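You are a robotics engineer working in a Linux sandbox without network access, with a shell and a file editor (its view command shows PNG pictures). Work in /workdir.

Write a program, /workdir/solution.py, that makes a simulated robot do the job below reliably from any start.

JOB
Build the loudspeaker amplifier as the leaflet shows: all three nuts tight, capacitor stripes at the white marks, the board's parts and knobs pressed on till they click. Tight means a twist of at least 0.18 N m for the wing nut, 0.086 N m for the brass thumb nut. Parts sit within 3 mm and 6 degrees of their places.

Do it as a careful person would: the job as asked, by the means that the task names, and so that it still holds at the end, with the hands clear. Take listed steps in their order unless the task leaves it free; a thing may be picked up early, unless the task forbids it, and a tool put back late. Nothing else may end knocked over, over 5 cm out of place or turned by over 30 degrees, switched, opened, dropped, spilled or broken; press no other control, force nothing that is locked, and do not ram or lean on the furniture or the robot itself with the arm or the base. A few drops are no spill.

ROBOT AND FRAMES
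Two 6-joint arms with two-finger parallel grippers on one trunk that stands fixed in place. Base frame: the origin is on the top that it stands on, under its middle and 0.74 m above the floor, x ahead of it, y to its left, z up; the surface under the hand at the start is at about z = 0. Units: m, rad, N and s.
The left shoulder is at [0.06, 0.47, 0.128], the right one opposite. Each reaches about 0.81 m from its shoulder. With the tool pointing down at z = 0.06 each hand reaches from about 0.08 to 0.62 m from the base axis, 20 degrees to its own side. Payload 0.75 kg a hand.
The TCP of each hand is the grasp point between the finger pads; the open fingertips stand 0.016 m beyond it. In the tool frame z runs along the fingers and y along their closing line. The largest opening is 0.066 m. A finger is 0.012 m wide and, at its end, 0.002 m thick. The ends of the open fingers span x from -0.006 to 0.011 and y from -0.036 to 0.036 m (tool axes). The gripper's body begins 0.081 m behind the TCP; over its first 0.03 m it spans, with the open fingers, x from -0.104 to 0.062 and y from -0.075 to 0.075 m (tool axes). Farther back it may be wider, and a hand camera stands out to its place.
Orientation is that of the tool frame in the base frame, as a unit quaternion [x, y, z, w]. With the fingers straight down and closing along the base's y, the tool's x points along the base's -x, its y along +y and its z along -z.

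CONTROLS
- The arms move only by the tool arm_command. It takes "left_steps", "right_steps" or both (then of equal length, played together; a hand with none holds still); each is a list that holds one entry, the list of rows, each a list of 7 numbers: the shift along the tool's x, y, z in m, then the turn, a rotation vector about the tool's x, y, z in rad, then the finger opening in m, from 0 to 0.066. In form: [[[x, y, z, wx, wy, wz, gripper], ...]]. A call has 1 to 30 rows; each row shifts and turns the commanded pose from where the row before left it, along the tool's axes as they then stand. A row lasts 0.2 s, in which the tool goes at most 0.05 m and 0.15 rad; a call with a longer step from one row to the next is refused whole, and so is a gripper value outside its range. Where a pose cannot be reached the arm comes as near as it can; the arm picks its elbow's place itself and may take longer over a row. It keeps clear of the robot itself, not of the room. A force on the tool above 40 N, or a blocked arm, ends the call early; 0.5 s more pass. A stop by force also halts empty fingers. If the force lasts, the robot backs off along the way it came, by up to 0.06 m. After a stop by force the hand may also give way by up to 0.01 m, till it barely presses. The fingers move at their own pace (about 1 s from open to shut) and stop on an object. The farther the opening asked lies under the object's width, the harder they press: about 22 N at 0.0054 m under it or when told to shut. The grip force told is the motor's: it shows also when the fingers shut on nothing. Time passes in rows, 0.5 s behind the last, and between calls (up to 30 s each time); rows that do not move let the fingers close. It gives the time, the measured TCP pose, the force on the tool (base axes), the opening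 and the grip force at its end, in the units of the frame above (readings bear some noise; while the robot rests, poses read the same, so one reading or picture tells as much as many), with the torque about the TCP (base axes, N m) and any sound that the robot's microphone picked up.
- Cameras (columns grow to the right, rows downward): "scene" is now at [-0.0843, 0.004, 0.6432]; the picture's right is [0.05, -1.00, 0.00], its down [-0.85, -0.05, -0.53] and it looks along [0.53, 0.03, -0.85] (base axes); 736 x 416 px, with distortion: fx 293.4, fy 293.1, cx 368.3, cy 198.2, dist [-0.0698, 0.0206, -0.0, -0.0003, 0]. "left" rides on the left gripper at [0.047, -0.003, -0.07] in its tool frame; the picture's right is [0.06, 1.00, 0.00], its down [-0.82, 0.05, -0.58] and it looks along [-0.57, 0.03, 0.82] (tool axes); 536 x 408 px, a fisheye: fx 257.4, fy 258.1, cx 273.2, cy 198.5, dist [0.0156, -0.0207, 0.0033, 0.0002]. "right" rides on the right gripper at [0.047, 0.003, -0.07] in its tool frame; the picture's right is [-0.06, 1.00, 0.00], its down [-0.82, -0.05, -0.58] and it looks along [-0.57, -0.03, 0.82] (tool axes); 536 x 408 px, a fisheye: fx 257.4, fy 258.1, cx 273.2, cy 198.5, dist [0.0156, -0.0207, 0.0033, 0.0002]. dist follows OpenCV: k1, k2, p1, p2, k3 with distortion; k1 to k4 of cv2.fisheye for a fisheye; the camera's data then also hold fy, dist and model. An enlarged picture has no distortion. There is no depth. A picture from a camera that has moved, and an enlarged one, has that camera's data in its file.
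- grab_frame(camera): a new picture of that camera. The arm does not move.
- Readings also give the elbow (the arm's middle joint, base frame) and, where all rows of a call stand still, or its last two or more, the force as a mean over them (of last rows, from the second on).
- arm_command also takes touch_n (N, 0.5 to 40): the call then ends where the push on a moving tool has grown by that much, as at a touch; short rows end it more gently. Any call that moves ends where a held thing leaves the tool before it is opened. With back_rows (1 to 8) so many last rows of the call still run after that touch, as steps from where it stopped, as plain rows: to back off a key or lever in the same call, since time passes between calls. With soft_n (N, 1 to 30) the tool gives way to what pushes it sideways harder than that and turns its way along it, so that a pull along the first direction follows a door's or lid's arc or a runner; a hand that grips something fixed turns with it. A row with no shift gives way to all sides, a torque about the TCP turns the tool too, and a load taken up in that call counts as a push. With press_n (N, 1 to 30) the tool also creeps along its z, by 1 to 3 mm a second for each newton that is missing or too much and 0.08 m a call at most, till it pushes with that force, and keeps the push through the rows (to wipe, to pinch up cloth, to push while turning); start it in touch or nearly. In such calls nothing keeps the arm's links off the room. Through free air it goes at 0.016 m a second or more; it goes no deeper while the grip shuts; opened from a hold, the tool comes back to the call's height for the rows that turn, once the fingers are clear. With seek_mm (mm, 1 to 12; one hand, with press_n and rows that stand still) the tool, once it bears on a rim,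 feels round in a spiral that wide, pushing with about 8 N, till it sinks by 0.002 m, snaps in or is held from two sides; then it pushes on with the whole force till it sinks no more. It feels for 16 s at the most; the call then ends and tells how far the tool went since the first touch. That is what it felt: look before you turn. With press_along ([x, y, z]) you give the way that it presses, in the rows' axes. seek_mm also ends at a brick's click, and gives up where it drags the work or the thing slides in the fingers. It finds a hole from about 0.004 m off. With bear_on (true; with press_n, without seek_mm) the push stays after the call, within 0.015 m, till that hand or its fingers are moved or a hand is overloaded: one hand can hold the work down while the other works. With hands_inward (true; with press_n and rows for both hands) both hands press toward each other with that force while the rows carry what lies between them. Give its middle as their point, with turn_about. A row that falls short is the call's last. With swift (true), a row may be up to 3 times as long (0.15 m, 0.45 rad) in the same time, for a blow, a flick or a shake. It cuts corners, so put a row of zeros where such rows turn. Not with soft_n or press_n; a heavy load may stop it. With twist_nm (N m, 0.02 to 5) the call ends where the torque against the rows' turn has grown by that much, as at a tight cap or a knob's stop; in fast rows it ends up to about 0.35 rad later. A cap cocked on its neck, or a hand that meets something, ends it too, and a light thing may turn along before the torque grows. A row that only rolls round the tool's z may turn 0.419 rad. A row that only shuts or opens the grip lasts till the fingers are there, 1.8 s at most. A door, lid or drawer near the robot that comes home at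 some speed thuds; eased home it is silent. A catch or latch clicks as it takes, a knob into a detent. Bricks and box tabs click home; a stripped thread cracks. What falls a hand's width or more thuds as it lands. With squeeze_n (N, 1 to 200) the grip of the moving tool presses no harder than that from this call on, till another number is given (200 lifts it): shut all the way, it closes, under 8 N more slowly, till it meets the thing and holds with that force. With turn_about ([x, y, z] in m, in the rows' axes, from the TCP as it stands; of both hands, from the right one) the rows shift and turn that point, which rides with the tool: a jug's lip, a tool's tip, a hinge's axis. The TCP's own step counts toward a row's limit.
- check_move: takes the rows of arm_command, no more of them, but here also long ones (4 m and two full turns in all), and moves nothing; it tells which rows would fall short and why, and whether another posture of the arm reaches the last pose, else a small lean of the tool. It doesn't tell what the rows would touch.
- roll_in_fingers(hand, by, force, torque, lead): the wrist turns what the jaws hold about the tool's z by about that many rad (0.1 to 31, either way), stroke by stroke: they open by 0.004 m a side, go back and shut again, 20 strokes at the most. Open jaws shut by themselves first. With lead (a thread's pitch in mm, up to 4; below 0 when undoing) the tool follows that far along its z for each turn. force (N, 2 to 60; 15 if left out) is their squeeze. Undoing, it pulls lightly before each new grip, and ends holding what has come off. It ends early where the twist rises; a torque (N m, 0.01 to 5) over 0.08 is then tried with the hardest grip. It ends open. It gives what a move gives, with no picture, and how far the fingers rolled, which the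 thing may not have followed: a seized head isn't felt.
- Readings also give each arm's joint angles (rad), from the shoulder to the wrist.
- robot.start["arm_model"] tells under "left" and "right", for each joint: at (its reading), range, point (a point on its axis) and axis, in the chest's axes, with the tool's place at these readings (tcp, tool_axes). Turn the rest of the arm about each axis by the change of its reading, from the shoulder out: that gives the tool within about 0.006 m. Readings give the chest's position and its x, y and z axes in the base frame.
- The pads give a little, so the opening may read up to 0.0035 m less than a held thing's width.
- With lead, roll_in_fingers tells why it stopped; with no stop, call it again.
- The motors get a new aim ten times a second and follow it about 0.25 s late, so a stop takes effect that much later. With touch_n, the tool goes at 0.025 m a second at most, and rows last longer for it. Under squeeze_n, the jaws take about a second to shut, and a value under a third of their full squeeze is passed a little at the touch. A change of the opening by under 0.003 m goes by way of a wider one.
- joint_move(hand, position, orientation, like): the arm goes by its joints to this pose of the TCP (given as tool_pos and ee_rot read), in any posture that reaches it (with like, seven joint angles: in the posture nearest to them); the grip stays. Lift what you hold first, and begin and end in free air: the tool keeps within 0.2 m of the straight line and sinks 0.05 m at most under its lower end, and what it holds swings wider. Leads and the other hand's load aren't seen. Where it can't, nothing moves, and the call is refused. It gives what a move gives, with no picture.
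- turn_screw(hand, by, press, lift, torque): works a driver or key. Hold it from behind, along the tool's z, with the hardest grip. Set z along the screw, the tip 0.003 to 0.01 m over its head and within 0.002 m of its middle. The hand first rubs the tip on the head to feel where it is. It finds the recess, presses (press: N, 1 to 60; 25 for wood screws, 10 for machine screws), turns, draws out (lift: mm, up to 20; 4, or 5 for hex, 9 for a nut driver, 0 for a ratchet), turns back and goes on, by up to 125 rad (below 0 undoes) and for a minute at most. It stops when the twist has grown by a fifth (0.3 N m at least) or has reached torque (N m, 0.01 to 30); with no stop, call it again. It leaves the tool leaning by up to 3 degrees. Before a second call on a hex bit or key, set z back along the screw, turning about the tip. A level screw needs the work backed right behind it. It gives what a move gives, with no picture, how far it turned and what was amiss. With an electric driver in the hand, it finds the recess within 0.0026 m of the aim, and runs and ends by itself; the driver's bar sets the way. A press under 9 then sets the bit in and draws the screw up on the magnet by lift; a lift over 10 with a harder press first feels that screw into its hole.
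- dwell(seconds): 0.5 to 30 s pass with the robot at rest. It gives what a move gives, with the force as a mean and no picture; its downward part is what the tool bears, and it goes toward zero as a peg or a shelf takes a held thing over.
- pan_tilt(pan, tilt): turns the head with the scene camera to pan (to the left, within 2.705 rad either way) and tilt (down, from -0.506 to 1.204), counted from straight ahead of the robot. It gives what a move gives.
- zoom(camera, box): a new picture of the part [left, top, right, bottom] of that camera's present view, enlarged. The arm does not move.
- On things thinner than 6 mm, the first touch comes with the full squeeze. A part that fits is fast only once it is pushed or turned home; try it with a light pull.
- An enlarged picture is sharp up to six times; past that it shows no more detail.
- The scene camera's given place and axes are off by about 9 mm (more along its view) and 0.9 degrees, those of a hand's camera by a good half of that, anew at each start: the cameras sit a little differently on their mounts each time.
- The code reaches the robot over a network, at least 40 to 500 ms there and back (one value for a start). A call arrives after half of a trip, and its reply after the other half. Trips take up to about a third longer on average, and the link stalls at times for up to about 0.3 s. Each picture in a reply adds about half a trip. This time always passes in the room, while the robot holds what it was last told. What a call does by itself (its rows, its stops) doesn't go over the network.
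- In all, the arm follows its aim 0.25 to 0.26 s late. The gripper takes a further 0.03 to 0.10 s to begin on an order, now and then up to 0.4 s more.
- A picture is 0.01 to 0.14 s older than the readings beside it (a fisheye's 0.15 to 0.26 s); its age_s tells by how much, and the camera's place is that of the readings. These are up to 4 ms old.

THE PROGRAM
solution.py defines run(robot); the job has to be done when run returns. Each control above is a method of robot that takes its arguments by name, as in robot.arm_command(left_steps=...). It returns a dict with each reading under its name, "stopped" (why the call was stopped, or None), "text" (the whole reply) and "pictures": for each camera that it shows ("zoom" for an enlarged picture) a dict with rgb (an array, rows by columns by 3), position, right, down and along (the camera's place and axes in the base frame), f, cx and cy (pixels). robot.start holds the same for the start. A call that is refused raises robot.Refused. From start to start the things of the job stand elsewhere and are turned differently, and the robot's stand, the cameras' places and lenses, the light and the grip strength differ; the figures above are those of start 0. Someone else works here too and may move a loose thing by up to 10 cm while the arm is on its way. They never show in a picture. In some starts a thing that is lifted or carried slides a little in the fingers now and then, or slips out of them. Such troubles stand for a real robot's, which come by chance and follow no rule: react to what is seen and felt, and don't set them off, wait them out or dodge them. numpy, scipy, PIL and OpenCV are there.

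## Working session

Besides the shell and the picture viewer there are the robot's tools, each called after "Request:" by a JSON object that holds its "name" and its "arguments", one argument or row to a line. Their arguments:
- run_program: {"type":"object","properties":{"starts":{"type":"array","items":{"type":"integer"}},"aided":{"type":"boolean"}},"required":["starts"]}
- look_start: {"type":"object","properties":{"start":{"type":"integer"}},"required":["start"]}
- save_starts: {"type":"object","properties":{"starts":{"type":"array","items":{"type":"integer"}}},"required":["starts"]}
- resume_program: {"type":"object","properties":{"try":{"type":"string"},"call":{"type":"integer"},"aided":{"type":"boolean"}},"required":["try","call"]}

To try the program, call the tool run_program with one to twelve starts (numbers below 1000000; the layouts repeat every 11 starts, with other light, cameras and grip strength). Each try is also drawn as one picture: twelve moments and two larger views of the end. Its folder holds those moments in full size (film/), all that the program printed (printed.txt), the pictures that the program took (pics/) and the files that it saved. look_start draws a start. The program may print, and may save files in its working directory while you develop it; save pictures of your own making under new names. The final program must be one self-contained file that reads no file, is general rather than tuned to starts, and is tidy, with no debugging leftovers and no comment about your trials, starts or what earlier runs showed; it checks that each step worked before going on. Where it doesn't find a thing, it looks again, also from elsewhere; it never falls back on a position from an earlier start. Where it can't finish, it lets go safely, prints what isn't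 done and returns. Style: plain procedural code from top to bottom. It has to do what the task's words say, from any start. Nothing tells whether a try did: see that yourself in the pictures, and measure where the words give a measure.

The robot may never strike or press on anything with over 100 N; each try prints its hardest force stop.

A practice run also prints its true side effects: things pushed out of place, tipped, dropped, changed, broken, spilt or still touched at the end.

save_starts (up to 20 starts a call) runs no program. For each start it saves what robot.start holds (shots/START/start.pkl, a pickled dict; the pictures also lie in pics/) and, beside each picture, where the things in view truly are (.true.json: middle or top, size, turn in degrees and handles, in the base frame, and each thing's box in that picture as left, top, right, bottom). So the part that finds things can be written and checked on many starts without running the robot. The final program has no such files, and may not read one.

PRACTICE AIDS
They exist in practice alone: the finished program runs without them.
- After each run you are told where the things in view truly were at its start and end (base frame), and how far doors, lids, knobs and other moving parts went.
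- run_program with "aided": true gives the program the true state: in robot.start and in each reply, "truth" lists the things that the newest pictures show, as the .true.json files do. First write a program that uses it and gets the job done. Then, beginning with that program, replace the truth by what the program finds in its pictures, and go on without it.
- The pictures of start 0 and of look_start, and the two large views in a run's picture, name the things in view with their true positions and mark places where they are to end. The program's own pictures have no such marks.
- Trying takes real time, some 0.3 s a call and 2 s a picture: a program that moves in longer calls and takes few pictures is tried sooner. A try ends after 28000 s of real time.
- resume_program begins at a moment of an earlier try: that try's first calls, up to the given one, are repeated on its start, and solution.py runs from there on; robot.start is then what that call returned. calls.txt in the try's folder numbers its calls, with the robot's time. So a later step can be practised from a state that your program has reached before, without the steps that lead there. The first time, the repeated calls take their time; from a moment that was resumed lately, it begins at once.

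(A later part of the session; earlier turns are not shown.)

```bash
cd /workdir; cat src/e_survey.py
```

```text
# ---------------------------------------------------------------- what is where

# WORLD holds what is known of the room: the pose of each fixture and the list of loose things.
WORLD = dict(things=[], obstacles=[])
GOOD_SCORE = 0.33


def fixtures():
    return [(SHAPES[kind], WORLD[kind]) for kind in FIXTURES if kind in WORLD]


def things_in_place(but=None):
    return [(SHAPES[thing['kind']], thing['pose']) for thing in WORLD['things']
            if thing is not but and thing['pose'] is not None]


def near(things, point, radius):
    return [(shape, pose) for shape, pose in things if norm(moved(pose, shape['centre']) - point) < radius + shape['size']]


def pose_of(carrier):
    return WORLD[carrier] if carrier in FIXTURES else next(thing['pose'] for thing in WORLD['things'] if thing['kind'] == carrier)


def follow_fixture(kind, old, new):
    """Slides a tray, or the chassis with all that is on it, as a frame on it has gone from one pose to another."""
    change = shift(*new[:2, 3]) @ about_z(twist_between(old, new)[5]) @ shift(*-old[:2, 3])
    WORLD[kind] = change @ WORLD[kind]
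    for thing in WORLD['things']:
        if kind == 'chassis' and thing['seat'] is not None and thing['pose'] is not None:
            thing['pose'] = change @ thing['pose']


def level_at(point):
    """The height of the surface that a small thing would rest on here."""
    level = 0.0
    decks = [(WORLD[kind], size, height) for kind, size, height in
             (('small tray', (113, 82), 14), ('large tray', (135, 90), 8), ('chassis', (135, 70), PLATE))]
    decks += [(WORLD['large tray'] @ shift(0.098, y), (13, 13), 20) for y in (-0.048, 0.048)]
    decks += [(thing['pose'], (75, 55), 0) for thing in WORLD['things'] if thing['kind'] == 'board' and thing['done']]
    for pose, size, height in decks:
        if (abs(moved(inv(pose), point)[:2]) < np.array(size) * MM).all():
            level = max(level, pose[2, 3] + height * MM)
    return level


def tray_seats(kind):
    return [WORLD['small tray'] @ shift(x * MM, y * MM, 14 * MM) @ about_z(np.pi / 2) for x, y in TRAY_HOLES.get(kind, ())]


def turns(kind, count):
    ways = PARTS[kind][2]
    return [about_z(angle) for angle in np.arange(count // ways if ways else 1) * 2 * np.pi / count]


def rest_poses(kind, level):
    """The ways a thing can rest on a surface, each with its middle above the origin."""
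    shape = SHAPES[kind]
    ways = []
    if kind not in ('card', 'fuse', 'sink'):
        ways += [(turn, -shape['low'][2]) for turn in turns(kind, 36 if kind == 'board' else 24)]
    if kind in ('thumb nut', 'red knob', 'black knob'):
        ways.append((about_x(np.pi), shape['high'][2]))
    if kind not in ('board', 'pad', 'disc', 'transformer'):
        ways += [(about_z(angle) @ about_x(np.pi / 2), shape['high'][1])
                 for angle in np.arange(12 if kind == 'spacer' else 24) * np.pi / 12]
    return [frame(turn, (*-moved(turn, shape['centre'])[:2], level + height)) for turn, height in ways]


def best_fit(picture, kind, poses, reach, belief, others, tries=3):
    """Searches for a thing in these poses and fits the likeliest ones."""
    shape = SHAPES[kind]
    best = unseen(poses[0])
    for pose in search(picture, shape, poses, reach, others, 45 if shape['size'] > 0.06 else 22)[:tries]:
        middle = moved(pose, shape['centre'])
        rough = facing(picture, middle, 1.5 * shape['size'], shape['size'] / (110 if shape['size'] > 0.06 else 40))
        found = fit(rough, shape, pose, belief, others, (7, 5, 3), step=3)
        found = fit(picture, shape, found['pose'], belief, others, (5, 3, 2), pose)
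        if found['score'] > best['score']:
            best = found
    if kind in ('capacitor', 'sink') and best['score'] > 0.1:
        ends = [np.eye(4)] + [shift(z=0.03) @ about_y(np.pi)] * int(best['pose'][2, 2] < 0.5)
        rolls = turns(kind, 36 if kind == 'capacitor' else 2)
        poses = [likeliest(picture, shape, [best['pose'] @ end @ roll for roll in rolls], others) for end in ends]
        best = max((fit(picture, shape, pose, belief, others, (3, 2)) for pose in poses), key=lambda found: found['score'])
    return best


def examine(picture, kind, spot, others):
    """Tries a thing of this kind at a spot of a scene picture, on each surface that it could stand on."""
    shape = SHAPES[kind]
    belief = spread((10, 10, 8), (7, 7, 15)) if kind == 'board' else spread((10, 10, 0.7), (3, 3, 15))
    rise = shape['centre'][2] - shape['low'][2]
    around = [on_level(picture, spot, height + rise) + (dx, dy, 0) for height in (0, 0.02)
              for dx, dy in ((0, 0), (0.008, 0), (-0.008, 0), (0, 0.008), (0, -0.008))]
    best = unseen(np.eye(4))
    for level in [0.014] if kind == 'board' else sorted({level_at(point) for point in around}):
        point = on_level(picture, spot, level + rise)
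        poses = [shift(*point[:2]) @ pose for pose in rest_poses(kind, level)]
        poses += [seat @ turn for seat in tray_seats(kind) if norm(seat[:2, 3] - point[:2]) < 0.02 and level > 0.01
                  for turn in turns(kind, 24 if kind == 'capacitor' else 2)]
        found = best_fit(picture, kind, poses, 0.006 + 0.3 * shape['size'], belief, near(others, point, 0.06),
                         6 if kind == 'wing nut' else 3)
        if kind != 'board' and abs(level_at(moved(found['pose'], shape['centre'])) - level) > MM:
            found['score'] *= 0.8
        found['score'] *= min(1.0, found['share'] / 0.6) ** 2
        if found['score'] > best['score']:
            best = found
    return best


def shrunk(picture, factor):
    return dict(picture, rgb=cv2.resize(picture['rgb'], None, fx=1 / factor, fy=1 / factor, interpolation=cv2.INTER_AREA),
                f=picture['f'] / factor, centre=(picture['centre'] + 0.5) / factor - 0.5)


def in_work_area(points):
    x, y = points[..., 0], points[..., 1]
    inside = (x > -0.07) & (x < 0.68) & (y > WORLD['kit edge'] - 0.02) & (y < WORLD['wall'] - 0.01)
    for foot, right, left in WORLD['leaflets']:
        inside &= (x < foot) | (y < right) | (y > left)
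    for cx, cy, radius in ((0, 0, 0.055), (0.05, 0.47, 0.105), (0.05, -0.47, 0.105)):
        inside &= np.hypot(x - cx, y - cy) > radius
    return inside


def paint_spots(picture, kind, known):
    """Middles of the patches of a thing's paint in a scene picture that no known thing accounts for."""
    small = shrunk(picture, 2)
    mask = likeness(to_hsv(small, small['rgb']), PAINT[PARTS[kind][1]]) > 0.75
    spots = np.c_[columns, rows]
    keep = in_work_area(on_level(small, spots, 0.008))
    eye = small['pose'][:3, 3]
    keep[keep] = np.isinf(cast_all([(grown(shape), pose) for shape, pose in known], eye,
                                   unit(rays_through(small, spots[keep])))[0])
    mask[rows[~keep], columns[~keep]] = False
    mask = cv2.morphologyEx(mask.astype(np.uint8), cv2.MORPH_OPEN, np.ones((2, 2)))
    count, _, stats, middles = cv2.connectedComponentsWithStats(cv2.morphologyEx(mask, cv2.MORPH_CLOSE, np.ones((7, 7))))
    spots = []
    for index in range(1, count):
        size = SHAPES[kind]['size'] * small['f'] / norm(on_level(small, middles[index], 0) - eye)
        if (0.02 if kind == 'wing nut' else 0.2) < stats[index, cv2.CC_STAT_AREA] / size ** 2 < 6:
            spots.append(middles[index] * 2 + 0.5)
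    return spots


def grown(shape, margin=1.5 * MM):
    """The shape made a little larger all round, for ray casting."""
    return dict(shape, offset=shape['offset'] + margin, extent=shape['extent'] + 2 * margin,
                radius=np.where(shape['radius'] > 0, shape['radius'] + margin, 0))


def misses_at(kind, pose):
    """How often a hand has come in vain for such a thing here."""
    return sum(one == kind and norm((place - pose)[:3, 3]) < 0.012 for one, place in WORLD['misses'])


def find_kind(picture, kind, hands):
    """The poses of all the unknown things of one kind that a wide picture shows, the surest first."""
    known = things_in_place() + hands
    masked = known + [(SHAPES['chassis'], WORLD['chassis'])] * (PARTS[kind][1] in ('grey', 'white'))
    found = [examine(picture, kind, spot, known + fixtures()[1:]) for spot in paint_spots(picture, kind, masked)]
    for candidate in found:
        candidate['score'] *= 0.6 ** misses_at(kind, candidate['pose'])
    sure = []
    for candidate in sorted(found, key=lambda one: -one['score']):
        if candidate['score'] > GOOD_SCORE and all(norm(candidate['pose'][:3, 3] - one['pose'][:3, 3]) > 0.012 for one in sure):
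            sure.append(candidate)
    note('find', kind, [round(float(one['score']), 2) for one in found])  # DBG
    return [one['pose'] for one in sure]


def top_view(picture):
    """The bench seen straight from above: its colours and the place of each cell."""
    x, y = np.meshgrid(np.arange(0.0, 0.7, 0.003), np.arange(-0.5, 0.66, 0.003), indexing='ij')
    points = np.stack([x, y, 0 * x], -1)
    small = shrunk(picture, 4)
    return cv2.remap(small['rgb'], pixels(small, points).astype(np.float32), None, cv2.INTER_LINEAR), points


def patches(mask, least):
    """The connected patches of a mask with at least so many cells, the largest first."""
    count, labels, stats, _ = cv2.connectedComponentsWithStats(
        cv2.morphologyEx(mask.astype(np.uint8), cv2.MORPH_OPEN, np.ones((3, 3))))
    return [labels == 1 + index for index in np.argsort(-stats[1:, cv2.CC_STAT_AREA]) if stats[1 + index, cv2.CC_STAT_AREA] >= least]


def white_balance(colours, brightness=0.55):
    """Gains that make the chassis plate, of which these are colours, a middle grey."""
    return (brightness / np.maximum(np.median(colours, 0), 1)).astype(np.float32)


def find_fixtures(picture):
    """Finds the mat, the chassis and the trays, and corrects the picture's colours and its camera's pose by them."""
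    top, points = top_view(picture)
    hsv = to_hsv(picture, top)
    blue = patches((abs(hsv[..., 0] - 207) < 14) & (hsv[..., 1] > 0.32) & (points[..., 1] > -0.34), 150)
    if not blue:
        return False
    cells = points[np.any(blue, 0)]
    low, high = cells.min(0), cells.max(0)
    over_mat = ((points[..., 1] > low[1]) & (points[..., 1] < high[1]) & (points[..., 0] < high[0] + 0.012)
                & (points[..., 0] > 0.08))
    grey = patches(over_mat & (hsv[..., 1] < 0.26) & (hsv[..., 2] > 0.2) & (abs(hsv[..., 0] - 35) > 25) | over_mat & (hsv[..., 1] < 0.13), 1500)
    if not grey:
        return False
    picture['gain'] = white_balance(top[grey[0]])
    hsv = to_hsv(picture, top)
    (x, y), sides, angle = cv2.minAreaRect(points[grey[0]][:, :2].astype(np.float32))
    lengthwise = np.radians(angle if sides[0] > sides[1] else angle + 90)
    loose = spread(15, 1.2)
    found = {'mat': best_fit(picture, 'mat', [shift(*(low + high) / 2) @ about_z(a) for a in (-0.03, 0, 0.03)], 0.08, loose, [], 1)}
    level_camera(picture, found)
    flat = spread((15, 15, 1), (0.3, 0.3, 3))
    found['chassis'] = best_fit(picture, 'chassis', [shift(x, y) @ about_z(lengthwise + a) for a in (0, np.pi)], 0.03, flat, [])
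    middle = found['mat']['pose'][:3, 3]
    for kind, offset, reach in (('small tray', (-0.03, -0.25, 0), 0.07), ('large tray', (-0.03, 0.24, 0), 0.1)):
        poses = [shift(*middle + offset) @ about_z(a) for a in np.radians(np.arange(-42, 43, 3))]
        found[kind] = best_fit(picture, 'stocked tray' if kind == 'large tray' else kind, poses, reach, flat,
                               [(SHAPES['mat'], found['mat']['pose'])])
    for _ in range(2):
        for kind in FIXTURES:
            others = [(SHAPES[other], found[other]['pose']) for other in FIXTURES if other != kind]
            found[kind] = fit(picture, SHAPES[kind], found[kind]['pose'], spread(3, 0.5), others, (4, 3, 2))
        level_camera(picture, found)
    note('fixtures', {kind: round(found[kind]['score'], 2) for kind in FIXTURES})  # DBG
    if min(one['score'] for one in found.values()) < 0.18 or found['chassis']['score'] < 0.35:
        return False
    WORLD.update({kind: found[kind]['pose'] for kind in FIXTURES})
    WORLD['bench'] = shape_of([(paint, moved(WORLD[kind], corners), radius) for kind in FIXTURES
                               for paint, corners, radius in SOLIDS[kind]], 1.5)
    find_surroundings(picture)
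    return True


def level_camera(picture, found):
    """Moves the camera so that the fixtures lie flat on the bench, and settles their poses."""
    total, pull, levers = np.diag(np.diag(spread(20, 2))[2:5]), np.zeros(3), {}
    for kind, one in found.items():
        x, y, z = one['pose'][:3, 3]
        levers[kind] = np.array([z, -one['pose'][1, 2], one['pose'][0, 2]]), np.array([[1, y, -x], [0, 1, 0], [0, 0, 1]])
        weight = inv(inv(one['weight'] + spread(50, 10))[2:5, 2:5] + inv(spread(0.7, 0.05))[2:5, 2:5])
        total += levers[kind][1].T @ weight @ levers[kind][1]
        pull -= levers[kind][1].T @ weight @ levers[kind][0]
    lift, roll, pitch = np.linalg.solve(total, pull)
    correction = frame(rotation([roll, pitch, 0]), (0, 0, lift))
    picture['pose'] = correction @ picture['pose']
    for kind, one in found.items():
        weight = one['weight'] + spread(50, 10)
        off = levers[kind][0] + levers[kind][1] @ [lift, roll, pitch]
        dx, dy, turn = np.linalg.solve(weight[np.ix_([0, 1, 5], [0, 1, 5])], weight[[0, 1, 5], 2:5] @ off)
        pose = correction @ one['pose']
        one['pose'] = shift(pose[0, 3] + dx, pose[1, 3] + dy) @ about_z(heading(pose) + turn)


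def find_surroundings(picture):
    """Finds what the arms have to keep clear of: the wall, the other kit on its red mat, the leaflets."""
    top, points = top_view(picture)
    x, y = points[:, 0, 0], points[0, :, 1]
    far, middle = WORLD['mat'][0, 3] + 0.1575, WORLD['mat'][1, 3]
    WORLD['wall'], WORLD['kit edge'] = middle + 0.52, middle - 0.405
    paper = to_hsv(picture, top)[..., 1] < 0.16
    strip = paper[(x > far + 0.045) & (x < far + 0.065)].mean(0) * (y > WORLD['kit edge']) * (y < WORLD['wall'] - 0.03)
    centre = y[np.convolve(strip, np.ones(int(0.436 / (y[1] - y[0]))), 'same').argmax()]
    foot = x[((paper[:, abs(y - centre) < 0.2].mean(1) > 0.5) & (x > far) | (x > far + 0.04)).argmax()]
    WORLD['leaflets'] = [(foot, centre - 0.218, centre + 0.218), (far + 0.003, middle - 0.88, middle - 0.448)]
    solids = [(paint, moved(WORLD['mat'], corners), radius) for paint, corners, radius in ROOM_BY_THE_MAT] + ROBOT_STAND
    for foot, right, left in np.array(WORLD['leaflets']) / MM:
        solids.append(block('side', *([(x, y, z) for x, y in ((front, right), (950, right), (950, left), (front, left))]
                                      for front, z in ((foot, 0), (foot + 148, 265)))))
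    WORLD['obstacles'] = solids
```

```bash
cd /workdir; cat src/f_arms.py src/g_clearance.py
```

```text
# ---------------------------------------------------------------- the arms

SHOULDERS = {'left': np.array([0.06, 0.47, 0.128]), 'right': np.array([0.06, -0.47, 0.128])}
JOINTS_LOW = np.array([-2.6, -1.1, 0.5, -2.0, 0.3, -2.88])
JOINTS_HIGH = np.array([2.6, 1.17, 2.9, 2.0, 2.14, 2.88])
WIDEST, SHUT = 0.066, 0.0007
ARMS = {}


def turned(axis, angle):
    c, s, zero = np.cos(angle), np.sin(angle), 0 * angle
    rows = [[c, zero, s], [zero, zero + 1, zero], [-s, zero, c]] if axis == 'y' else [[c, -s, zero], [s, c, zero], [zero, zero, zero + 1]]
    return np.moveaxis(np.array(rows), (0, 1), (-2, -1))


def links(hand, joints):
    """The ideal arm's tool pose, and the places of its upper arm's corner, its elbow and its wrist."""
    q = np.moveaxis(joints, -1, 0)
    upper = turned('z', q[0]) @ turned('y', q[1])
    fore = upper @ turned('y', q[2])
    corner = SHOULDERS[hand] + 0.3 * upper[..., 2]
    elbow = corner + 0.0595 * upper[..., 0]
    wrist = elbow + 0.3 * fore[..., 2]
    pose = np.zeros(joints.shape[:-1] + (4, 4))
    pose[..., :3, :3] = fore @ turned('z', q[3]) @ turned('y', q[4]) @ turned('z', q[5])
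    pose[..., :3, 3], pose[..., 3, 3] = wrist + 0.2 * pose[..., :3, 2], 1
    return pose, corner, elbow, wrist


def ideal_joints(hand, pose):
    """The ideal arm's joint angles for a tool pose; out of reach, those of the arm stretched towards it."""
    x, y, z = np.moveaxis(pose[..., :3, 3] - 0.2 * pose[..., :3, 2] - SHOULDERS[hand], -1, 0)
    upper, kink = np.hypot(0.0595, 0.3), np.arctan2(0.0595, 0.3)
    bend = np.arccos(np.clip((x * x + y * y + z * z - upper ** 2 - 0.09) / (0.6 * upper), -1, 1))
    waist = np.arctan2(y, x)
    shoulder = np.arctan2(np.hypot(x, y), z) - np.arctan2(0.3 * np.sin(bend), upper + 0.3 * np.cos(bend)) - kink
    rest = np.swapaxes(turned('z', waist) @ turned('y', shoulder + bend + kink), -1, -2) @ pose[..., :3, :3]
    return np.stack([waist, shoulder, bend + kink, np.arctan2(rest[..., 1, 2], rest[..., 0, 2]),
                     np.arccos(np.clip(rest[..., 2, 2], -1, 1)), np.arctan2(rest[..., 2, 1], -rest[..., 2, 0])], -1)


def tool_pose(hand, joints=None):
    """Where the fingers truly are at these joint readings (or at the latest ones)."""
    arm = ARMS[hand]
    return arm['base'] @ links(hand, (arm['joints'] if joints is None else joints) + arm['offsets'])[0] @ arm['tool']


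def joints_for(hand, pose):
    arm = ARMS[hand]
    return ideal_joints(hand, inv(arm['base']) @ pose @ inv(arm['tool'])) - arm['offsets']


def within_limits(hand, joints):
    true = joints + ARMS[hand]['offsets']
    return ((true > JOINTS_LOW) & (true < JOINTS_HIGH)).all(-1)


def read_pose(reply, hand):
    return frame(Rotation.from_quat(reply[hand + '_ee_rot']).as_matrix(), reply[hand + '_tool_pos'])


def take_readings(reply):
    for hand, arm in ARMS.items():
        if hand + '_tool_pos' in reply:
            arm.update(joints=ideal_joints(hand, read_pose(reply, hand)), width=reply[hand + '_width'])


def call(control, **arguments):
    try:
        reply = getattr(WORLD['robot'], control)(**arguments)
    except WORLD['robot'].Refused as refusal:
        raise RuntimeError(str(refusal))
    take_readings(reply)
    WORLD['clicked'] |= any(sound in str(reply.get('heard')) for sound in ('snap', 'click'))
    note_call(control, arguments, reply)  # DBG
    return reply


def aim_for(hand, joints, way):
    """The pose to command so that joints which sag and drag, having last moved this way, end at these readings."""
    reach = 0.3 * np.sin(joints[1]) + 0.06 * np.cos(joints[1]) + 0.3 * np.sin(joints[1] + joints[2]) - 0.4
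    sag = np.array([0, -6 - 60 * reach, 1 + 35 * reach, 0, -2, 0])
    drag = np.array([2.5, 11 + 20 * reach, 7, 2.8, 3.2, 3.2])
    return links(hand, joints + (sag + way * drag) / 1000)[0]


def row_between(start, end, opening):
    step = inv(start) @ end
    return [*map(float, step[:3, 3]), *map(float, rotation_vector(step)), float(opening)]


def send(hand, rows, **options):
    """Runs rows on one arm, and keeps track of the pose that it is told to hold."""
    arm = ARMS[hand]
    reply = call('arm_command', **{hand + '_steps': [rows]}, **options)
    for row in rows:
        arm['aim'] = arm['aim'] @ frame(rotation(row[3:6]), row[:3])
    if reply['stopped'] or 'press_n' in options:
        arm.update(aim=links(hand, arm['joints'])[0], way=np.zeros(6), loaded=True)
    return reply


def follow(hand, path, rest=0, bearing=False):
    """Moves through joint readings, a row for each, and then rests so many rows. With bearing, it may end against something."""
    arm = ARMS[hand]
    for first in range(0, len(path), 26):
        part = np.vstack([arm['joints'], path[first:first + 26]])
        if not arm['loaded']:
            arm['aim'] = aim_for(hand, part[0], arm['way'])
        aim, rows, arm['loaded'] = arm['aim'], [], bearing
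        for index in range(1, len(part)):
            change = part[min(index + 2, len(part) - 1)] - part[max(index - 3, 0)]
            arm['way'] = np.sign(change) * (abs(change) > 0.0005)
            goal = aim_for(hand, part[index], arm['way'])
            rows.append(row_between(aim, goal, arm['opening']))
            aim = goal
        rows += [row_between(aim, aim, arm['opening'])] * (rest if first + 26 >= len(path) else 0)
        stopped = send(hand, split_rows(rows))['stopped']
        if stopped:
            raise RuntimeError(stopped)


def split_rows(rows):
    """Divides the rows that are longer than a row may be."""
    short = []
    for *step, opening in rows:
        parts = int(max(norm(step[:3]) / 0.049, norm(step[3:]) / 0.149)) + 1
        short += [[value / parts for value in step] + [opening]] * parts
    return short[:30]


def glide(hand, goal, speed=0.05, rest=0, bearing=False):
    """Moves the tool along a straight line."""
    start = tool_pose(hand)
    twist = twist_between(start, goal)
    count = int(max(norm(twist[:3]) / (0.2 * speed), norm(twist[3:]) / 0.1)) + 1
    poses = np.array([nudged(start, twist * (index + 1) / count) for index in range(count)])
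    follow(hand, joints_for(hand, poses), rest, bearing)


def by_wrist(hand, joints, point, miss):
    """The readings at which the wrist alone has moved a point of the tool by a miss (x, y and turn about the vertical)."""
    poses = tool_pose(hand, joints + 1e-4 * np.eye(7, 6)[3:])
    slopes = [np.r_[(moved(pose, point) - moved(poses[3], point))[:2], twist_between(poses[3], pose)[5]] for pose in poses[:3]]
    return joints + np.r_[0, 0, 0, 1e-4 * np.linalg.lstsq(np.transpose(slopes), miss, rcond=0.02)[0]]


def miss_of(pose, goal, point):
    return np.r_[moved(goal, point) - moved(pose, point), twist_between(pose, goal)[5]]


def lower_onto(hand, goal, point, heights, tolerance):
    """Comes down on a pose from these heights, so that a point of the tool (in its frame) ends on its place.

    The large joints stick when they turn back, so they only go down, and the wrist makes up for the miss sideways.
    """
    arm = ARMS[hand]
    glide(hand, raised(goal, heights[0]), 0.025)
    glide(hand, raised(goal, heights[1]), 0.012)
    for index, height in enumerate([*heights[2:], 0, 0, 0, 0]):
        miss = miss_of(tool_pose(hand), goal, point)
        note('lower', -miss * 1000)  # DBG
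        drop = min(miss[2] + height, 0) * (miss[2] + height < -1.2 * MM)
        if index >= len(heights) - 1 and not drop and norm(miss[:2]) < tolerance and abs(miss[3]) < 0.012:
            break
        joints = joints_for(hand, raised(tool_pose(hand), drop))
        joints = by_wrist(hand, joints, point, miss[[0, 1, 3]])
        follow(hand, np.linspace(arm['joints'], joints, int(-drop / (2 * MM)) + 2)[1:])


def roll(hand, angle, count, **options):
    """Turns the hand about its own axis in so many rows; with no angle, it stands still."""
    return send(hand, [[0.0] * 5 + [float(angle / count), float(ARMS[hand]['opening'])]] * count, **options)


def press(hand, force, count, **options):
    """Pushes straight down with a force (N) for so many rows."""
    return roll(hand, 0, count, press_n=force, press_along=[-float(value) for value in tool_pose(hand)[2, :3]], **options)


def steer(hand, path, **options):
    """Commands joint readings, a row for each, with no allowance for drag; at the present ones, that takes the load off."""
    arm = ARMS[hand]
    aims = [arm['aim']] + [aim_for(hand, joints, 0) for joints in path]
    arm.update(way=np.zeros(6), loaded=True)
    return send(hand, split_rows([row_between(start, end, arm['opening']) for start, end in zip(aims, aims[1:])]), **options)


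def set_grip(hand, opening):
    ARMS[hand]['opening'] = min(opening, WIDEST)
    return roll(hand, 0, 2)


def raised(pose, height):
    return shift(z=height) @ pose


# ---------------------------------------------------------------- keeping clear

def body_balls():
    """Balls (x, y, z, radius in the tool frame) round the gripper's body, with a margin."""
    balls = [(x, y, -93, 20) for x in (-17, 17) for y in np.linspace(-63, 63, 7)]
    balls += [(x, y, z, 19) for x, z in ((-103, -115), (-85, -122), (-68, -132), (-45, -125)) for y in (-12, 12)]
    return np.array(balls + [(51, 0, -89, 17), (-12, 0, -125, 36), (0, 0, -165, 34), (0, 0, -200, 36)]) * MM


def finger_balls():
    """Balls that fill one finger, with y counted from its tip's inner face."""
    balls = []
    for z in (15.3, 12.5, 9, 4.5, -1.5, -9, -18, -30):
        inner, outer = 0.1 * (16 - z), 1.4 + 0.45 * (16 - z)
        low, high, radius = -1.9 - 0.365 * (16 - z), 8.05 + 0.195 * (16 - z), (outer - inner) / 2
        count = int((high - low - 2 * radius) / (radius + 2)) + 2
        balls += [(x, inner + radius, z, radius) for x in np.linspace(low + radius, high - radius, count)]
    return np.array(balls + [(x, 20, z, 14) for x in (-16, 0, 16) for z in (-50, -68)]) * MM


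BODY_BALLS, FINGER_BALLS = body_balls(), finger_balls()
FAR = 0.033


def hand_balls(opening, held=None):
    fingers = FINGER_BALLS + [0, opening / 2, 0, 0]
    balls = [BODY_BALLS, fingers, fingers * [1, -1, 1, 1]]
    if held:
        shape = SHAPES[held['kind']]
        points = moved(held['grip'], shape['point'][::len(shape['point']) // 50])
        balls.append(np.c_[points, np.zeros(len(points))])
    return np.vstack(balls)


def bulk(thing):
    """Solids, in the base frame, that enclose a loose thing."""
    kind, pose = thing['kind'], thing['pose']
    solids = [solid for solid in SOLIDS[kind] if solid[1][:, 2].max() > 0.005 or solid[1][:, 2].min() < 0]
    if kind != 'board':
        low, high = SHAPES[kind]['low'] / MM, SHAPES[kind]['high'] / MM
        upright_round = (PARTS[kind][2] == 0 or kind == 'capacitor') and abs(pose[2, 2]) > 0.99
        solids = [box('side', 0, 0, *(high - low)[:2], low[2], high[2], high[1] * upright_round)]
    return [(paint, moved(pose, corners), radius) for paint, corners, radius in solids]


def room(but=None, margin=2.5 * MM):
    """All that a hand could hit, grown by a margin; fingertips may graze the surfaces that things rest on."""
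    solids = [box('side', 300, 0, 2000, 2000, -100, 0)] + WORLD['obstacles']
    solids += [(paint, moved(WORLD[kind], corners), radius) for kind in FIXTURES[1:] for paint, corners, radius in SOLIDS[kind]]
    solids += [solid for thing in WORLD['things'] if thing is not but and thing['pose'] is not None for solid in bulk(thing)]
    shape = shape_of(solids, None)
    offset = shape['offset'] + margin
    offset[:, 1] -= margin + 1.3 * MM
    return dict(shape, offset=offset, radius=np.where(shape['radius'] > 0, shape['radius'] + margin, 10.0))


def gaps(hand, joints, balls, space):
    """For each posture and each ball of the hand and the arm: its centre and its distance from the nearest solid, up to FAR."""
    arm = ARMS[hand]
    pose, corner, elbow, wrist = links(hand, joints + arm['offsets'])
    pose = arm['base'] @ pose @ arm['tool']
    limbs = [SHOULDERS[hand] + (corner - SHOULDERS[hand]) * share for share in (0.6, 0.8, 1)]
    limbs += [elbow + (wrist - elbow) * share for share in np.linspace(0, 0.85, 6)]
    centres = np.concatenate([balls[:, :3] @ np.swapaxes(pose[:, :3, :3], 1, 2) + pose[:, None, :3, 3],
                              moved(arm['base'], np.stack(limbs, 1))], 1).astype(np.float32)
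    radii = np.r_[balls[:, 3], np.full(len(limbs), 0.042)]
    reach = np.tile(radii.astype(np.float32), len(joints)) + FAR
    order = np.argsort(centres[..., 2].ravel() - reach)
    (x, y, z), reach = centres.reshape(-1, 3)[order].T.copy(), reach[order]
    bottom, distance = z - reach, reach.copy()
    for normal, offset, middle, radius, corners in zip(*(space[key] for key in ('normal', 'offset', 'middle', 'radius', 'corners'))):
        low, high = corners.min(0), corners.max(0)
        end = np.searchsorted(bottom, np.float32(high[2]))
        use = np.nonzero((abs(x[:end] - np.float32(low[0] + high[0]) / 2) < reach[:end] + np.float32(high[0] - low[0]) / 2)
                         & (abs(y[:end] - np.float32(low[1] + high[1]) / 2) < reach[:end] + np.float32(high[1] - low[1]) / 2))[0]
        away = (normal @ [x[use], y[use], z[use]] - offset[:, None]).max(0)
        distance[use] = np.minimum(distance[use], np.maximum(away, np.hypot(x[use] - middle[0], y[use] - middle[1]) - radius))
    distance[order] = distance.copy()
    return centres, distance.reshape(len(joints), -1) - radii


def sweep(hand, corners, pace=0.033):
    """Joint readings along straight lines between postures, so close that the tool moves at most pace at a time."""
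    path = []
    for start, end in zip(corners, corners[1:]):
        poses = links(hand, np.linspace(start, end, 9))[0]
        travel = norm(np.diff(poses[:, :3, 3], axis=0), axis=1).max()
        turn = norm(np.diff(poses[:, :3, :3], axis=0), axis=(1, 2)).max() / np.sqrt(2)
        path += list(np.linspace(start, end, int(8 * max(travel, turn * 0.27) / pace) + 2)[1:])


def route(hand, goal):
    """Postures by way of which the arm gets to the goal with room to spare, or None."""
    arm = ARMS[hand]
    start, space = arm['joints'], room(arm['held'], 0.0)
    balls = hand_balls(max(arm['opening'], arm['width']), arm['held'])
    lifts = [np.array([0, shoulder, elbow, 0, 0, 0]) for shoulder, elbow in
             ((0, 0), (-0.05, 0), (0, -0.15), (-0.12, 0), (0.1, -0.4), (-0.22, 0), (0.25, -0.7), (-0.35, 0), (-0.4, 0.3))]
    ways = [[start, goal]] + [[start, start + lifts[a], goal + lifts[b], goal]
                              for a, b in sorted(np.ndindex(len(lifts), len(lifts)), key=sum)[1:]]
    rest = joints_for(hand, rest_pose(hand))
    ways += [[start, start + lifts[a], rest, goal + lifts[b], goal] for a in (3, 4) for b in (3, 4)]
    best, best_slack = None, -0.012
    for way in ways:
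        if any(arm['offsets'][2] + corner[2] < 0.3 for corner in way[1:-1]) or arm['offsets'][2] + goal[2] < 0.21:
            continue
        centres, gap = gaps(hand, np.vstack([start, sweep(hand, way, 0.016)]), balls, space)
        needed = np.minimum(*(gap[end] - 0.002 + 0.3 * norm(centres - centres[end], axis=2) for end in (0, -1)))
        slack = (gap - np.minimum(needed, 0.02)).min()
        if slack > best_slack:
            best, best_slack = way, slack
        if slack >= 0:
            break
    note('route', hand, best and len(best), round(best_slack * 1000, 1))  # DBG
    return best


def rest_pose(hand):
    side = np.sign(SHOULDERS[hand][1])
    return shift(0.28, 0.43 * side, 0.31) @ about_y(np.pi)


def travel(hand, pose, rest=1):
    """Takes the tool through free air to a pose; the other arm makes way first."""
    for other in ARMS:
        if other != hand:
            park(other)
    drive(hand, pose, rest)


def park(hand):
    if norm(tool_pose(hand)[:3, 3] - rest_pose(hand)[:3, 3]) > 0.03:
        drive(hand, rest_pose(hand), 0)


def drive(hand, pose, rest):
    way = route(hand, joints_for(hand, pose))
    if way is None:
        raise RuntimeError('there is no clear way for the arm')
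    follow(hand, sweep(hand, way), rest)
```

```bash
cd /workdir; cat src/h_sight.py
```

```text
# ---------------------------------------------------------------- taking pictures

def camera_pose(data):
    left, _, right = np.linalg.svd(np.array([data['right'], data['down'], data['along']]).T)
    return frame(left @ right, data['position'])


def enlarged(camera, left, top, width, height):
    data = call('zoom', camera=camera, box=[float(value) for value in (left, top, left + width, top + height)])['pictures']['zoom']
    return dict(rgb=data['rgb'], f=data['f'], centre=np.array([data['cx'], data['cy']]), pose=camera_pose(data))


def scene_picture(points):
    """A sharp picture from the head of the part of the bench that holds these points, pieced from enlargements."""
    lens = WORLD['scene lens']
    seen = moved(inv(camera_pose(lens)), points)
    matrix = np.array([[lens['f'], 0, lens['cx']], [0, lens['fy'], lens['cy']], [0, 0, 1]])
    spots = cv2.projectPoints(seen, np.zeros(3), np.zeros(3), matrix, np.array(lens['dist'], float))[0][:, 0]
    whole = np.array(lens['rgb'].shape[1::-1])
    size = whole * max(1 / 6, lens['f'] / 1750)
    low, high = np.clip(spots.min(0), 0, whole - size), np.clip(spots.max(0) - size, 0, whole - size)
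    starts = [np.linspace(a, max(a, b), int(np.ceil(max(b - a, 0) / (0.96 * side))) + 1) for a, b, side in zip(low, high, size)]
    tiles = [enlarged('scene', left, top, *size) for top in starts[1] for left in starts[0]]
    f = min(tile['f'] for tile in tiles)
    centre = f * np.max([tile['centre'] / tile['f'] for tile in tiles], 0)
    width, height = (centre + f * np.max([(whole - tile['centre']) / tile['f'] for tile in tiles], 0)).astype(int)
    rgb = np.full((height, width, 3), (150, 120, 90), np.uint8)
    for tile in tiles:
        scale = f / tile['f']
        cv2.warpAffine(tile['rgb'], np.c_[scale * np.eye(2), centre - scale * tile['centre']], (int(width), int(height)),
                       rgb, cv2.INTER_LINEAR, cv2.BORDER_TRANSPARENT)
    return dict(rgb=rgb, f=f, centre=centre, pose=WORLD['scene fix'] @ tiles[0]['pose'], gain=WORLD['scene gain'])


def hand_picture(hand, points=None, margin=12):
    """A picture from a hand's camera, enlarged to these points (or a wide one)."""
    arm = ARMS[hand]
    lens = arm['lens']
    low, high = lens['cx'] - np.array([170, 170 + lens['cx'] - lens['cy']]), np.array([lens['cx'] + 170, lens['cy'] + 150])
    if points is not None:
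        seen = moved(inv(tool_pose(hand) @ arm['mount']), points)
        spots = [lens['cx'], lens['cy']] + unit(seen[:, :2]) * lens['f'] * np.arctan2(norm(seen[:, :2], axis=1), seen[:, 2])[:, None]
        low, high = np.clip(spots.min(0) - margin, [60, 0], [400, 300]), np.clip(spots.max(0) + margin, [130, 70], [476, 380])
    side = np.clip((high - low).max(), 90, 360)
    picture = enlarged(hand, *np.clip((low + high - side) / 2, [40, 0], [496 - side, 408 - side]), side, side)
    arm['joints'] = ideal_joints(hand, picture['pose'] @ inv(arm['told mount']))
    picture.update(pose=tool_pose(hand) @ arm['mount'], gain=arm['gain'])
    note_picture(hand, picture)  # DBG
    return picture


def corners_of(shape, pose, margin=0.0):
    return moved(pose, np.where(np.indices((2, 2, 2)).reshape(3, -1).T, shape['low'] - margin, shape['high'] + margin))


def fingers_of(hand):
    return shape_of(finger_solids(max(ARMS[hand]['width'], 0.0)), 0.5, -20), tool_pose(hand)


def held_by(hand):
    held = ARMS[hand]['held']
    return [(SHAPES[held['kind']], tool_pose(hand) @ held['grip'])] if held else []


def spread_about(point, pose, shifts, turns, axes=np.eye(3)):
    """A belief about a pose whose spreads hold at a point away from its origin."""
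    lever = np.eye(6)
    lever[:3, 3:] = np.cross(np.eye(3), point - pose[:3, 3]).T
    return lever.T @ spread(shifts, turns, axes) @ lever


# ---------------------------------------------------------------- getting to know the arms

def wake(robot):
    WORLD.update(robot=robot, things=[], obstacles=[], misses=[], clicked=False, dice=np.random.default_rng(0))
    for hand in SHOULDERS:
        lens = robot.start['pictures'][hand]
        mount = inv(read_pose(robot.start, hand)) @ camera_pose(lens)
        ARMS[hand] = {'lens': lens, 'told mount': mount, 'mount': mount, 'gain': np.full(3, 1 / 255, np.float32),
                      'base': np.eye(4), 'offsets': np.zeros(6), 'tool': np.eye(4), 'way': np.zeros(6),
                      'aim': np.eye(4), 'loaded': False, 'opening': WIDEST, 'held': None, 'views': []}
    take_readings(robot.start)


def find_mount(hand):
    """Finds how the hand's camera sits, from the fingers that it sees."""
    arm = ARMS[hand]
    belief, worst = spread(4, 0.35), 1.0
    for opening, spans in ((WIDEST, (40, 30, 20, 10, 5, 3, 2)), (0.03, (8, 5, 3, 2))):
        set_grip(hand, opening)
        shape, pose = fingers_of(hand)
        picture = hand_picture(hand, moved(pose, [(0, y, z) for y in (-0.04, 0.04) for z in (0.016, -0.015)]))
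        picture['pose'] = arm['mount']
        found = fit(picture, shape, np.eye(4), belief, spans=spans)
        arm['mount'] = inv(found['pose']) @ arm['mount']
        belief, worst = belief + found['weight'] / 4, min(worst, found['score'])
    note('mount', hand, round(worst, 2), (twist_between(arm['told mount'], arm['mount']) * 1000).round(1))  # DBG
    set_grip(hand, WIDEST)
    return worst > 0.45


def view_poses(hand, area, reach, count):
    """Varied poses, well clear of everything, from which the hand's camera sees the ground within reach (x, y) of a frame."""
    poses, dice = [], WORLD['dice']
    for _ in range(600):
        target = moved(area, [*dice.uniform(-1, 1, 2) * reach, 0])
        outward = np.arctan2(*(target - SHOULDERS[hand])[1::-1])
        pose = (about_z(outward) @ frame(rotation([dice.uniform(-0.6, 0.6), dice.uniform(-0.75, 0.25), 0]))
                @ about_z(dice.uniform(-2.7, 2.7)) @ about_y(np.pi))
        camera = pose @ ARMS[hand]['mount']
        poses.append(shift(*target - camera[:3, 3] - camera[:3, 2] * dice.uniform(0.16, 0.27)) @ pose)
    poses = np.array(poses)
    joints = joints_for(hand, poses)
    sight = (poses @ ARMS[hand]['mount'])[:, 2, 2]
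    good = within_limits(hand, joints) & (abs(joints[:, 3]) < 1.2) & (joints[:, 2] > 0.55) & (sight < -0.55)
    if not good.any():
        return []
    good[good] = gaps(hand, joints[good], hand_balls(WIDEST), room())[1].min(1) > 0.03
    chosen = list(np.nonzero(good)[0][:1])
    while len(chosen) < min(count, good.sum()):
        apart = norm((joints[:, None] - joints[chosen]) * [2, 2, 1.5, 1.2, 1.2, 0.4], axis=2).min(1)
        chosen.append(np.argmax(apart * good))
    return poses[sorted(chosen, key=lambda index: joints[index, 5])]


def bench_view(hand, unsure):
    """Finds the tool's true pose from the chassis, the trays and the mat in a wide picture, and keeps it."""
    arm, chassis = ARMS[hand], WORLD['chassis']
    picture, loose = hand_picture(hand), things_in_place()
    shape, _ = fingers_of(hand)
    spot, paint, _ = faces(picture, SHAPES['chassis'], chassis, [fingers_of(hand)])
    columns, rows = spot[paint == PAINT['grey']].astype(int).T
    if len(rows) < 15:
        return
    picture['gain'] = white_balance(picture['rgb'][rows, columns])
    starts = [picture['pose']]
    if unsure:
        poses = search(picture, SHAPES['chassis'], [chassis @ about_z(a) for a in np.linspace(-0.09, 0.09, 7)], 0.04,
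                       [fingers_of(hand)] + loose, 50)
        starts += [chassis @ inv(pose) @ picture['pose'] for pose in poses[:2]]
    best = dict(score=0.5)
    for camera in starts:
        for spans in ((16, 12, 9, 7, 5), (4, 3, 2)):
            found = fit(dict(picture, pose=camera), WORLD['bench'], np.eye(4), spread_about(chassis[:3, 3], np.eye(4), 15, 3),
                        loose + [(shape, camera @ inv(arm['mount']))], spans)
            camera = inv(found['pose']) @ camera
        if found['score'] > best['score'] and found['count'] > 60:
            best = dict(found, pose=camera @ inv(arm['mount']), joints=arm['joints'], gain=picture['gain'])
    if 'joints' in best:
        floor = inv(spread_about(best['pose'][:3, 3], np.eye(4), 0.5, 0.08))
        arm['views'].append(dict(best, root=np.linalg.cholesky(inv(4 * inv(best['weight'] + np.eye(6)) + floor)).T))
        arm['gain'] = np.median([view['gain'] for view in arm['views']], 0)
    note('view', hand, round(best['score'], 2), 'joints' in best and (twist_between(tool_pose(hand), best['pose']) * 1000).round(1))  # DBG


def fit_arm(hand):
    """Sets the arm's errors (its joints' offsets, how it stands, how its fingers sit) to agree with the views."""
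    arm = ARMS[hand]
    spreads = np.array([15, 10, 15, 30, 22, 40, 12, 12, 2, 3, 3, 0.1, 0.8, 0.6, 1.5, 3, 3, 2]) / 1000
    stand_point = shift(*SHOULDERS[hand])

    def misses(errors):
        scaled = errors * spreads
        arm.update(offsets=scaled[:6], base=nudged(stand_point, scaled[6:12]) @ inv(stand_point), tool=nudged(np.eye(4), scaled[12:]))
        each = [view['root'] @ twist_between(np.eye(4), view['pose'] @ inv(tool_pose(hand, view['joints']))) for view in arm['views']]
        return np.concatenate([miss / (1 + (miss @ miss) / 30) ** 0.35 for miss in each] + [errors])

    arm['errors'] = least_squares(misses, arm.get('errors', np.zeros(18)), diff_step=None, max_nfev=15).x
    misses(arm['errors'])


def calibrate(hand):
    """Learns where the hand truly is for its readings, from views of the bench."""
    arm = ARMS[hand]
    for count in (9, 5, 5):
        for pose in view_poses(hand, WORLD['chassis'], (0.11, 0.05), count):
            travel(hand, pose, rest=2)
            bench_view(hand, len(arm['views']) < 4)
            if arm['views']:
                fit_arm(hand)
        if len(arm['views']) >= 7:
            note('arm', hand, (arm['offsets'] * 1000).round(), arm['gain'] * 255)  # DBG
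            return
    raise RuntimeError(f'the {hand} hand\'s camera does not find the chassis')


# ---------------------------------------------------------------- looking over the bench

def bench_picture():
    return scene_picture([(x, y, 0) for x in (-0.05, 0.3, 0.66) for y in (-0.42, 0.58)])


def survey():
    """Takes the arms out of the way and finds the fixtures and the parts from the head."""
    for hand, arm in ARMS.items():
        follow(hand, sweep(hand, [arm['joints'], joints_for(hand, rest_pose(hand))]), 2)
    for pan, tilt in ((0.0, 1.0), (0.15, 0.9), (-0.1, 1.1)):
        call('pan_tilt', pan=pan, tilt=tilt)
        WORLD.update({'scene lens': call('grab_frame', camera='scene')['pictures']['scene'],
                      'scene fix': np.eye(4), 'scene gain': np.full(3, 1 / 255, np.float32)})
        picture = bench_picture()
        told = picture['pose']
        if find_fixtures(picture):
            WORLD.update({'scene fix': picture['pose'] @ inv(told), 'scene gain': picture['gain']})
            WORLD['things'] = [dict(kind=kind, pose=None, last=WORLD['mat'], seat=None, done=False, fumbles=0)
                               for kind in PARTS for _ in range(PARTS[kind][0])]
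            find_things(picture)
            return
    raise RuntimeError('the chassis and the trays are not to be seen')


def loose_things(kind):
    held = [arm['held'] for arm in ARMS.values()]
    return [thing for thing in WORLD['things']
            if thing['kind'] == kind and thing['seat'] is None and not any(thing is one for one in held)]


def is_there(picture, thing):
    shape, pose = SHAPES[thing['kind']], thing['pose']
    others = near(things_in_place(thing) + fixtures()[1:], pose[:3, 3], 0.06)
    return fit(picture, shape, pose, spread((2, 2, 0.7), (2, 2, 5)), others, (7, 5, 3, 2))['score'] > GOOD_SCORE


def find_things(picture):
    """Looks in a scene picture for each loose thing that is missing or isn't where it was."""
    hands = [(shape_of([box('side', -25, 0, 180, 150, -260, -70), box('side', 0, 0, 60, 130, -70, 16)], None), tool_pose(hand))
             for hand in ARMS]
    doubted = [thing for kind in PARTS for thing in loose_things(kind) if thing['pose'] is None or not is_there(picture, thing)]
    former = [(thing['kind'], thing['pose']) for thing in doubted if thing['pose'] is not None]
    for thing in doubted:
        thing['pose'] = None
    for kind in PARTS:
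        wanted = [thing for thing in doubted if thing['kind'] == kind]
        poses = find_kind(picture, kind, hands) if wanted else []
        poses += [pose for one, pose in former if one == kind and all(norm((pose - new)[:3, 3]) > 0.015 for new in poses)]
        for thing, pose in zip(wanted, poses):
            thing['pose'] = pose
        if wanted: note('found', kind, len(wanted), [pose[:3, 3].round(3) for pose in poses[:len(wanted)]])  # DBG


def look_over():
    """Takes the arms out of the way, and finds anew from the head what has moved."""
    for hand in ARMS:
        park(hand)
    picture = bench_picture()
    note_scene(picture)  # DBG
    for kind in FIXTURES[1:]:
        pose, others = WORLD[kind], things_in_place() + fixtures()[:1]
        found = fit(picture, SHAPES[kind], pose, spread((5, 5, 0.3), (0.1, 0.1, 2)), others, (16, 12, 8, 5, 3, 2))
        if found['edges'] < 0.3:
            wider = best_fit(picture, kind, [pose @ about_z(angle) for angle in np.radians(np.arange(-36, 37, 3))], 0.11,
                             spread((15, 15, 0.3), (0.1, 0.1, 3)), fixtures()[:1])
            wider = fit(picture, SHAPES[kind], wider['pose'], spread((5, 5, 0.3), (0.1, 0.1, 2)), others, (5, 3, 2))
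            found = wider if wider['edges'] > found['edges'] + 0.1 else found
        note('fixture', kind, found['edges'], twist_between(pose, found['pose']) * 1000)  # DBG
        follow_fixture(kind, pose, found['pose'])
    find_things(picture)


def hunt(thing):
    """Looks for a missing thing with the hands' cameras: from all sides where it was last, then over the whole bench."""
    last = thing['last'][:3, 3] * [1, 1, 0]
    spots = [np.array([x, y, 0]) for x in (0.08, 0.23, 0.38, 0.52) for y in np.arange(-0.32, 0.5, 0.16)]
    for spot, count in [(last, 4)] + [(spot, 1) for spot in sorted(spots, key=lambda spot: norm(spot - last))]:
        hand = min(ARMS, key=lambda hand: abs(norm(spot - SHOULDERS[hand]) - 0.4))
        ARMS[hand]['opening'] = WIDEST
        for pose in view_poses(hand, shift(*spot), (0.02, 0.02), count):
            travel(hand, pose, rest=2)
            picture = hand_picture(hand)
            note_fit('hunt', picture, [])  # DBG
            poses = find_kind(picture, thing['kind'], [fingers_of(hand)])
            if poses:
                thing['pose'] = poses[0]
                return
    raise RuntimeError(f'the {thing["kind"]} is not to be found')
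```

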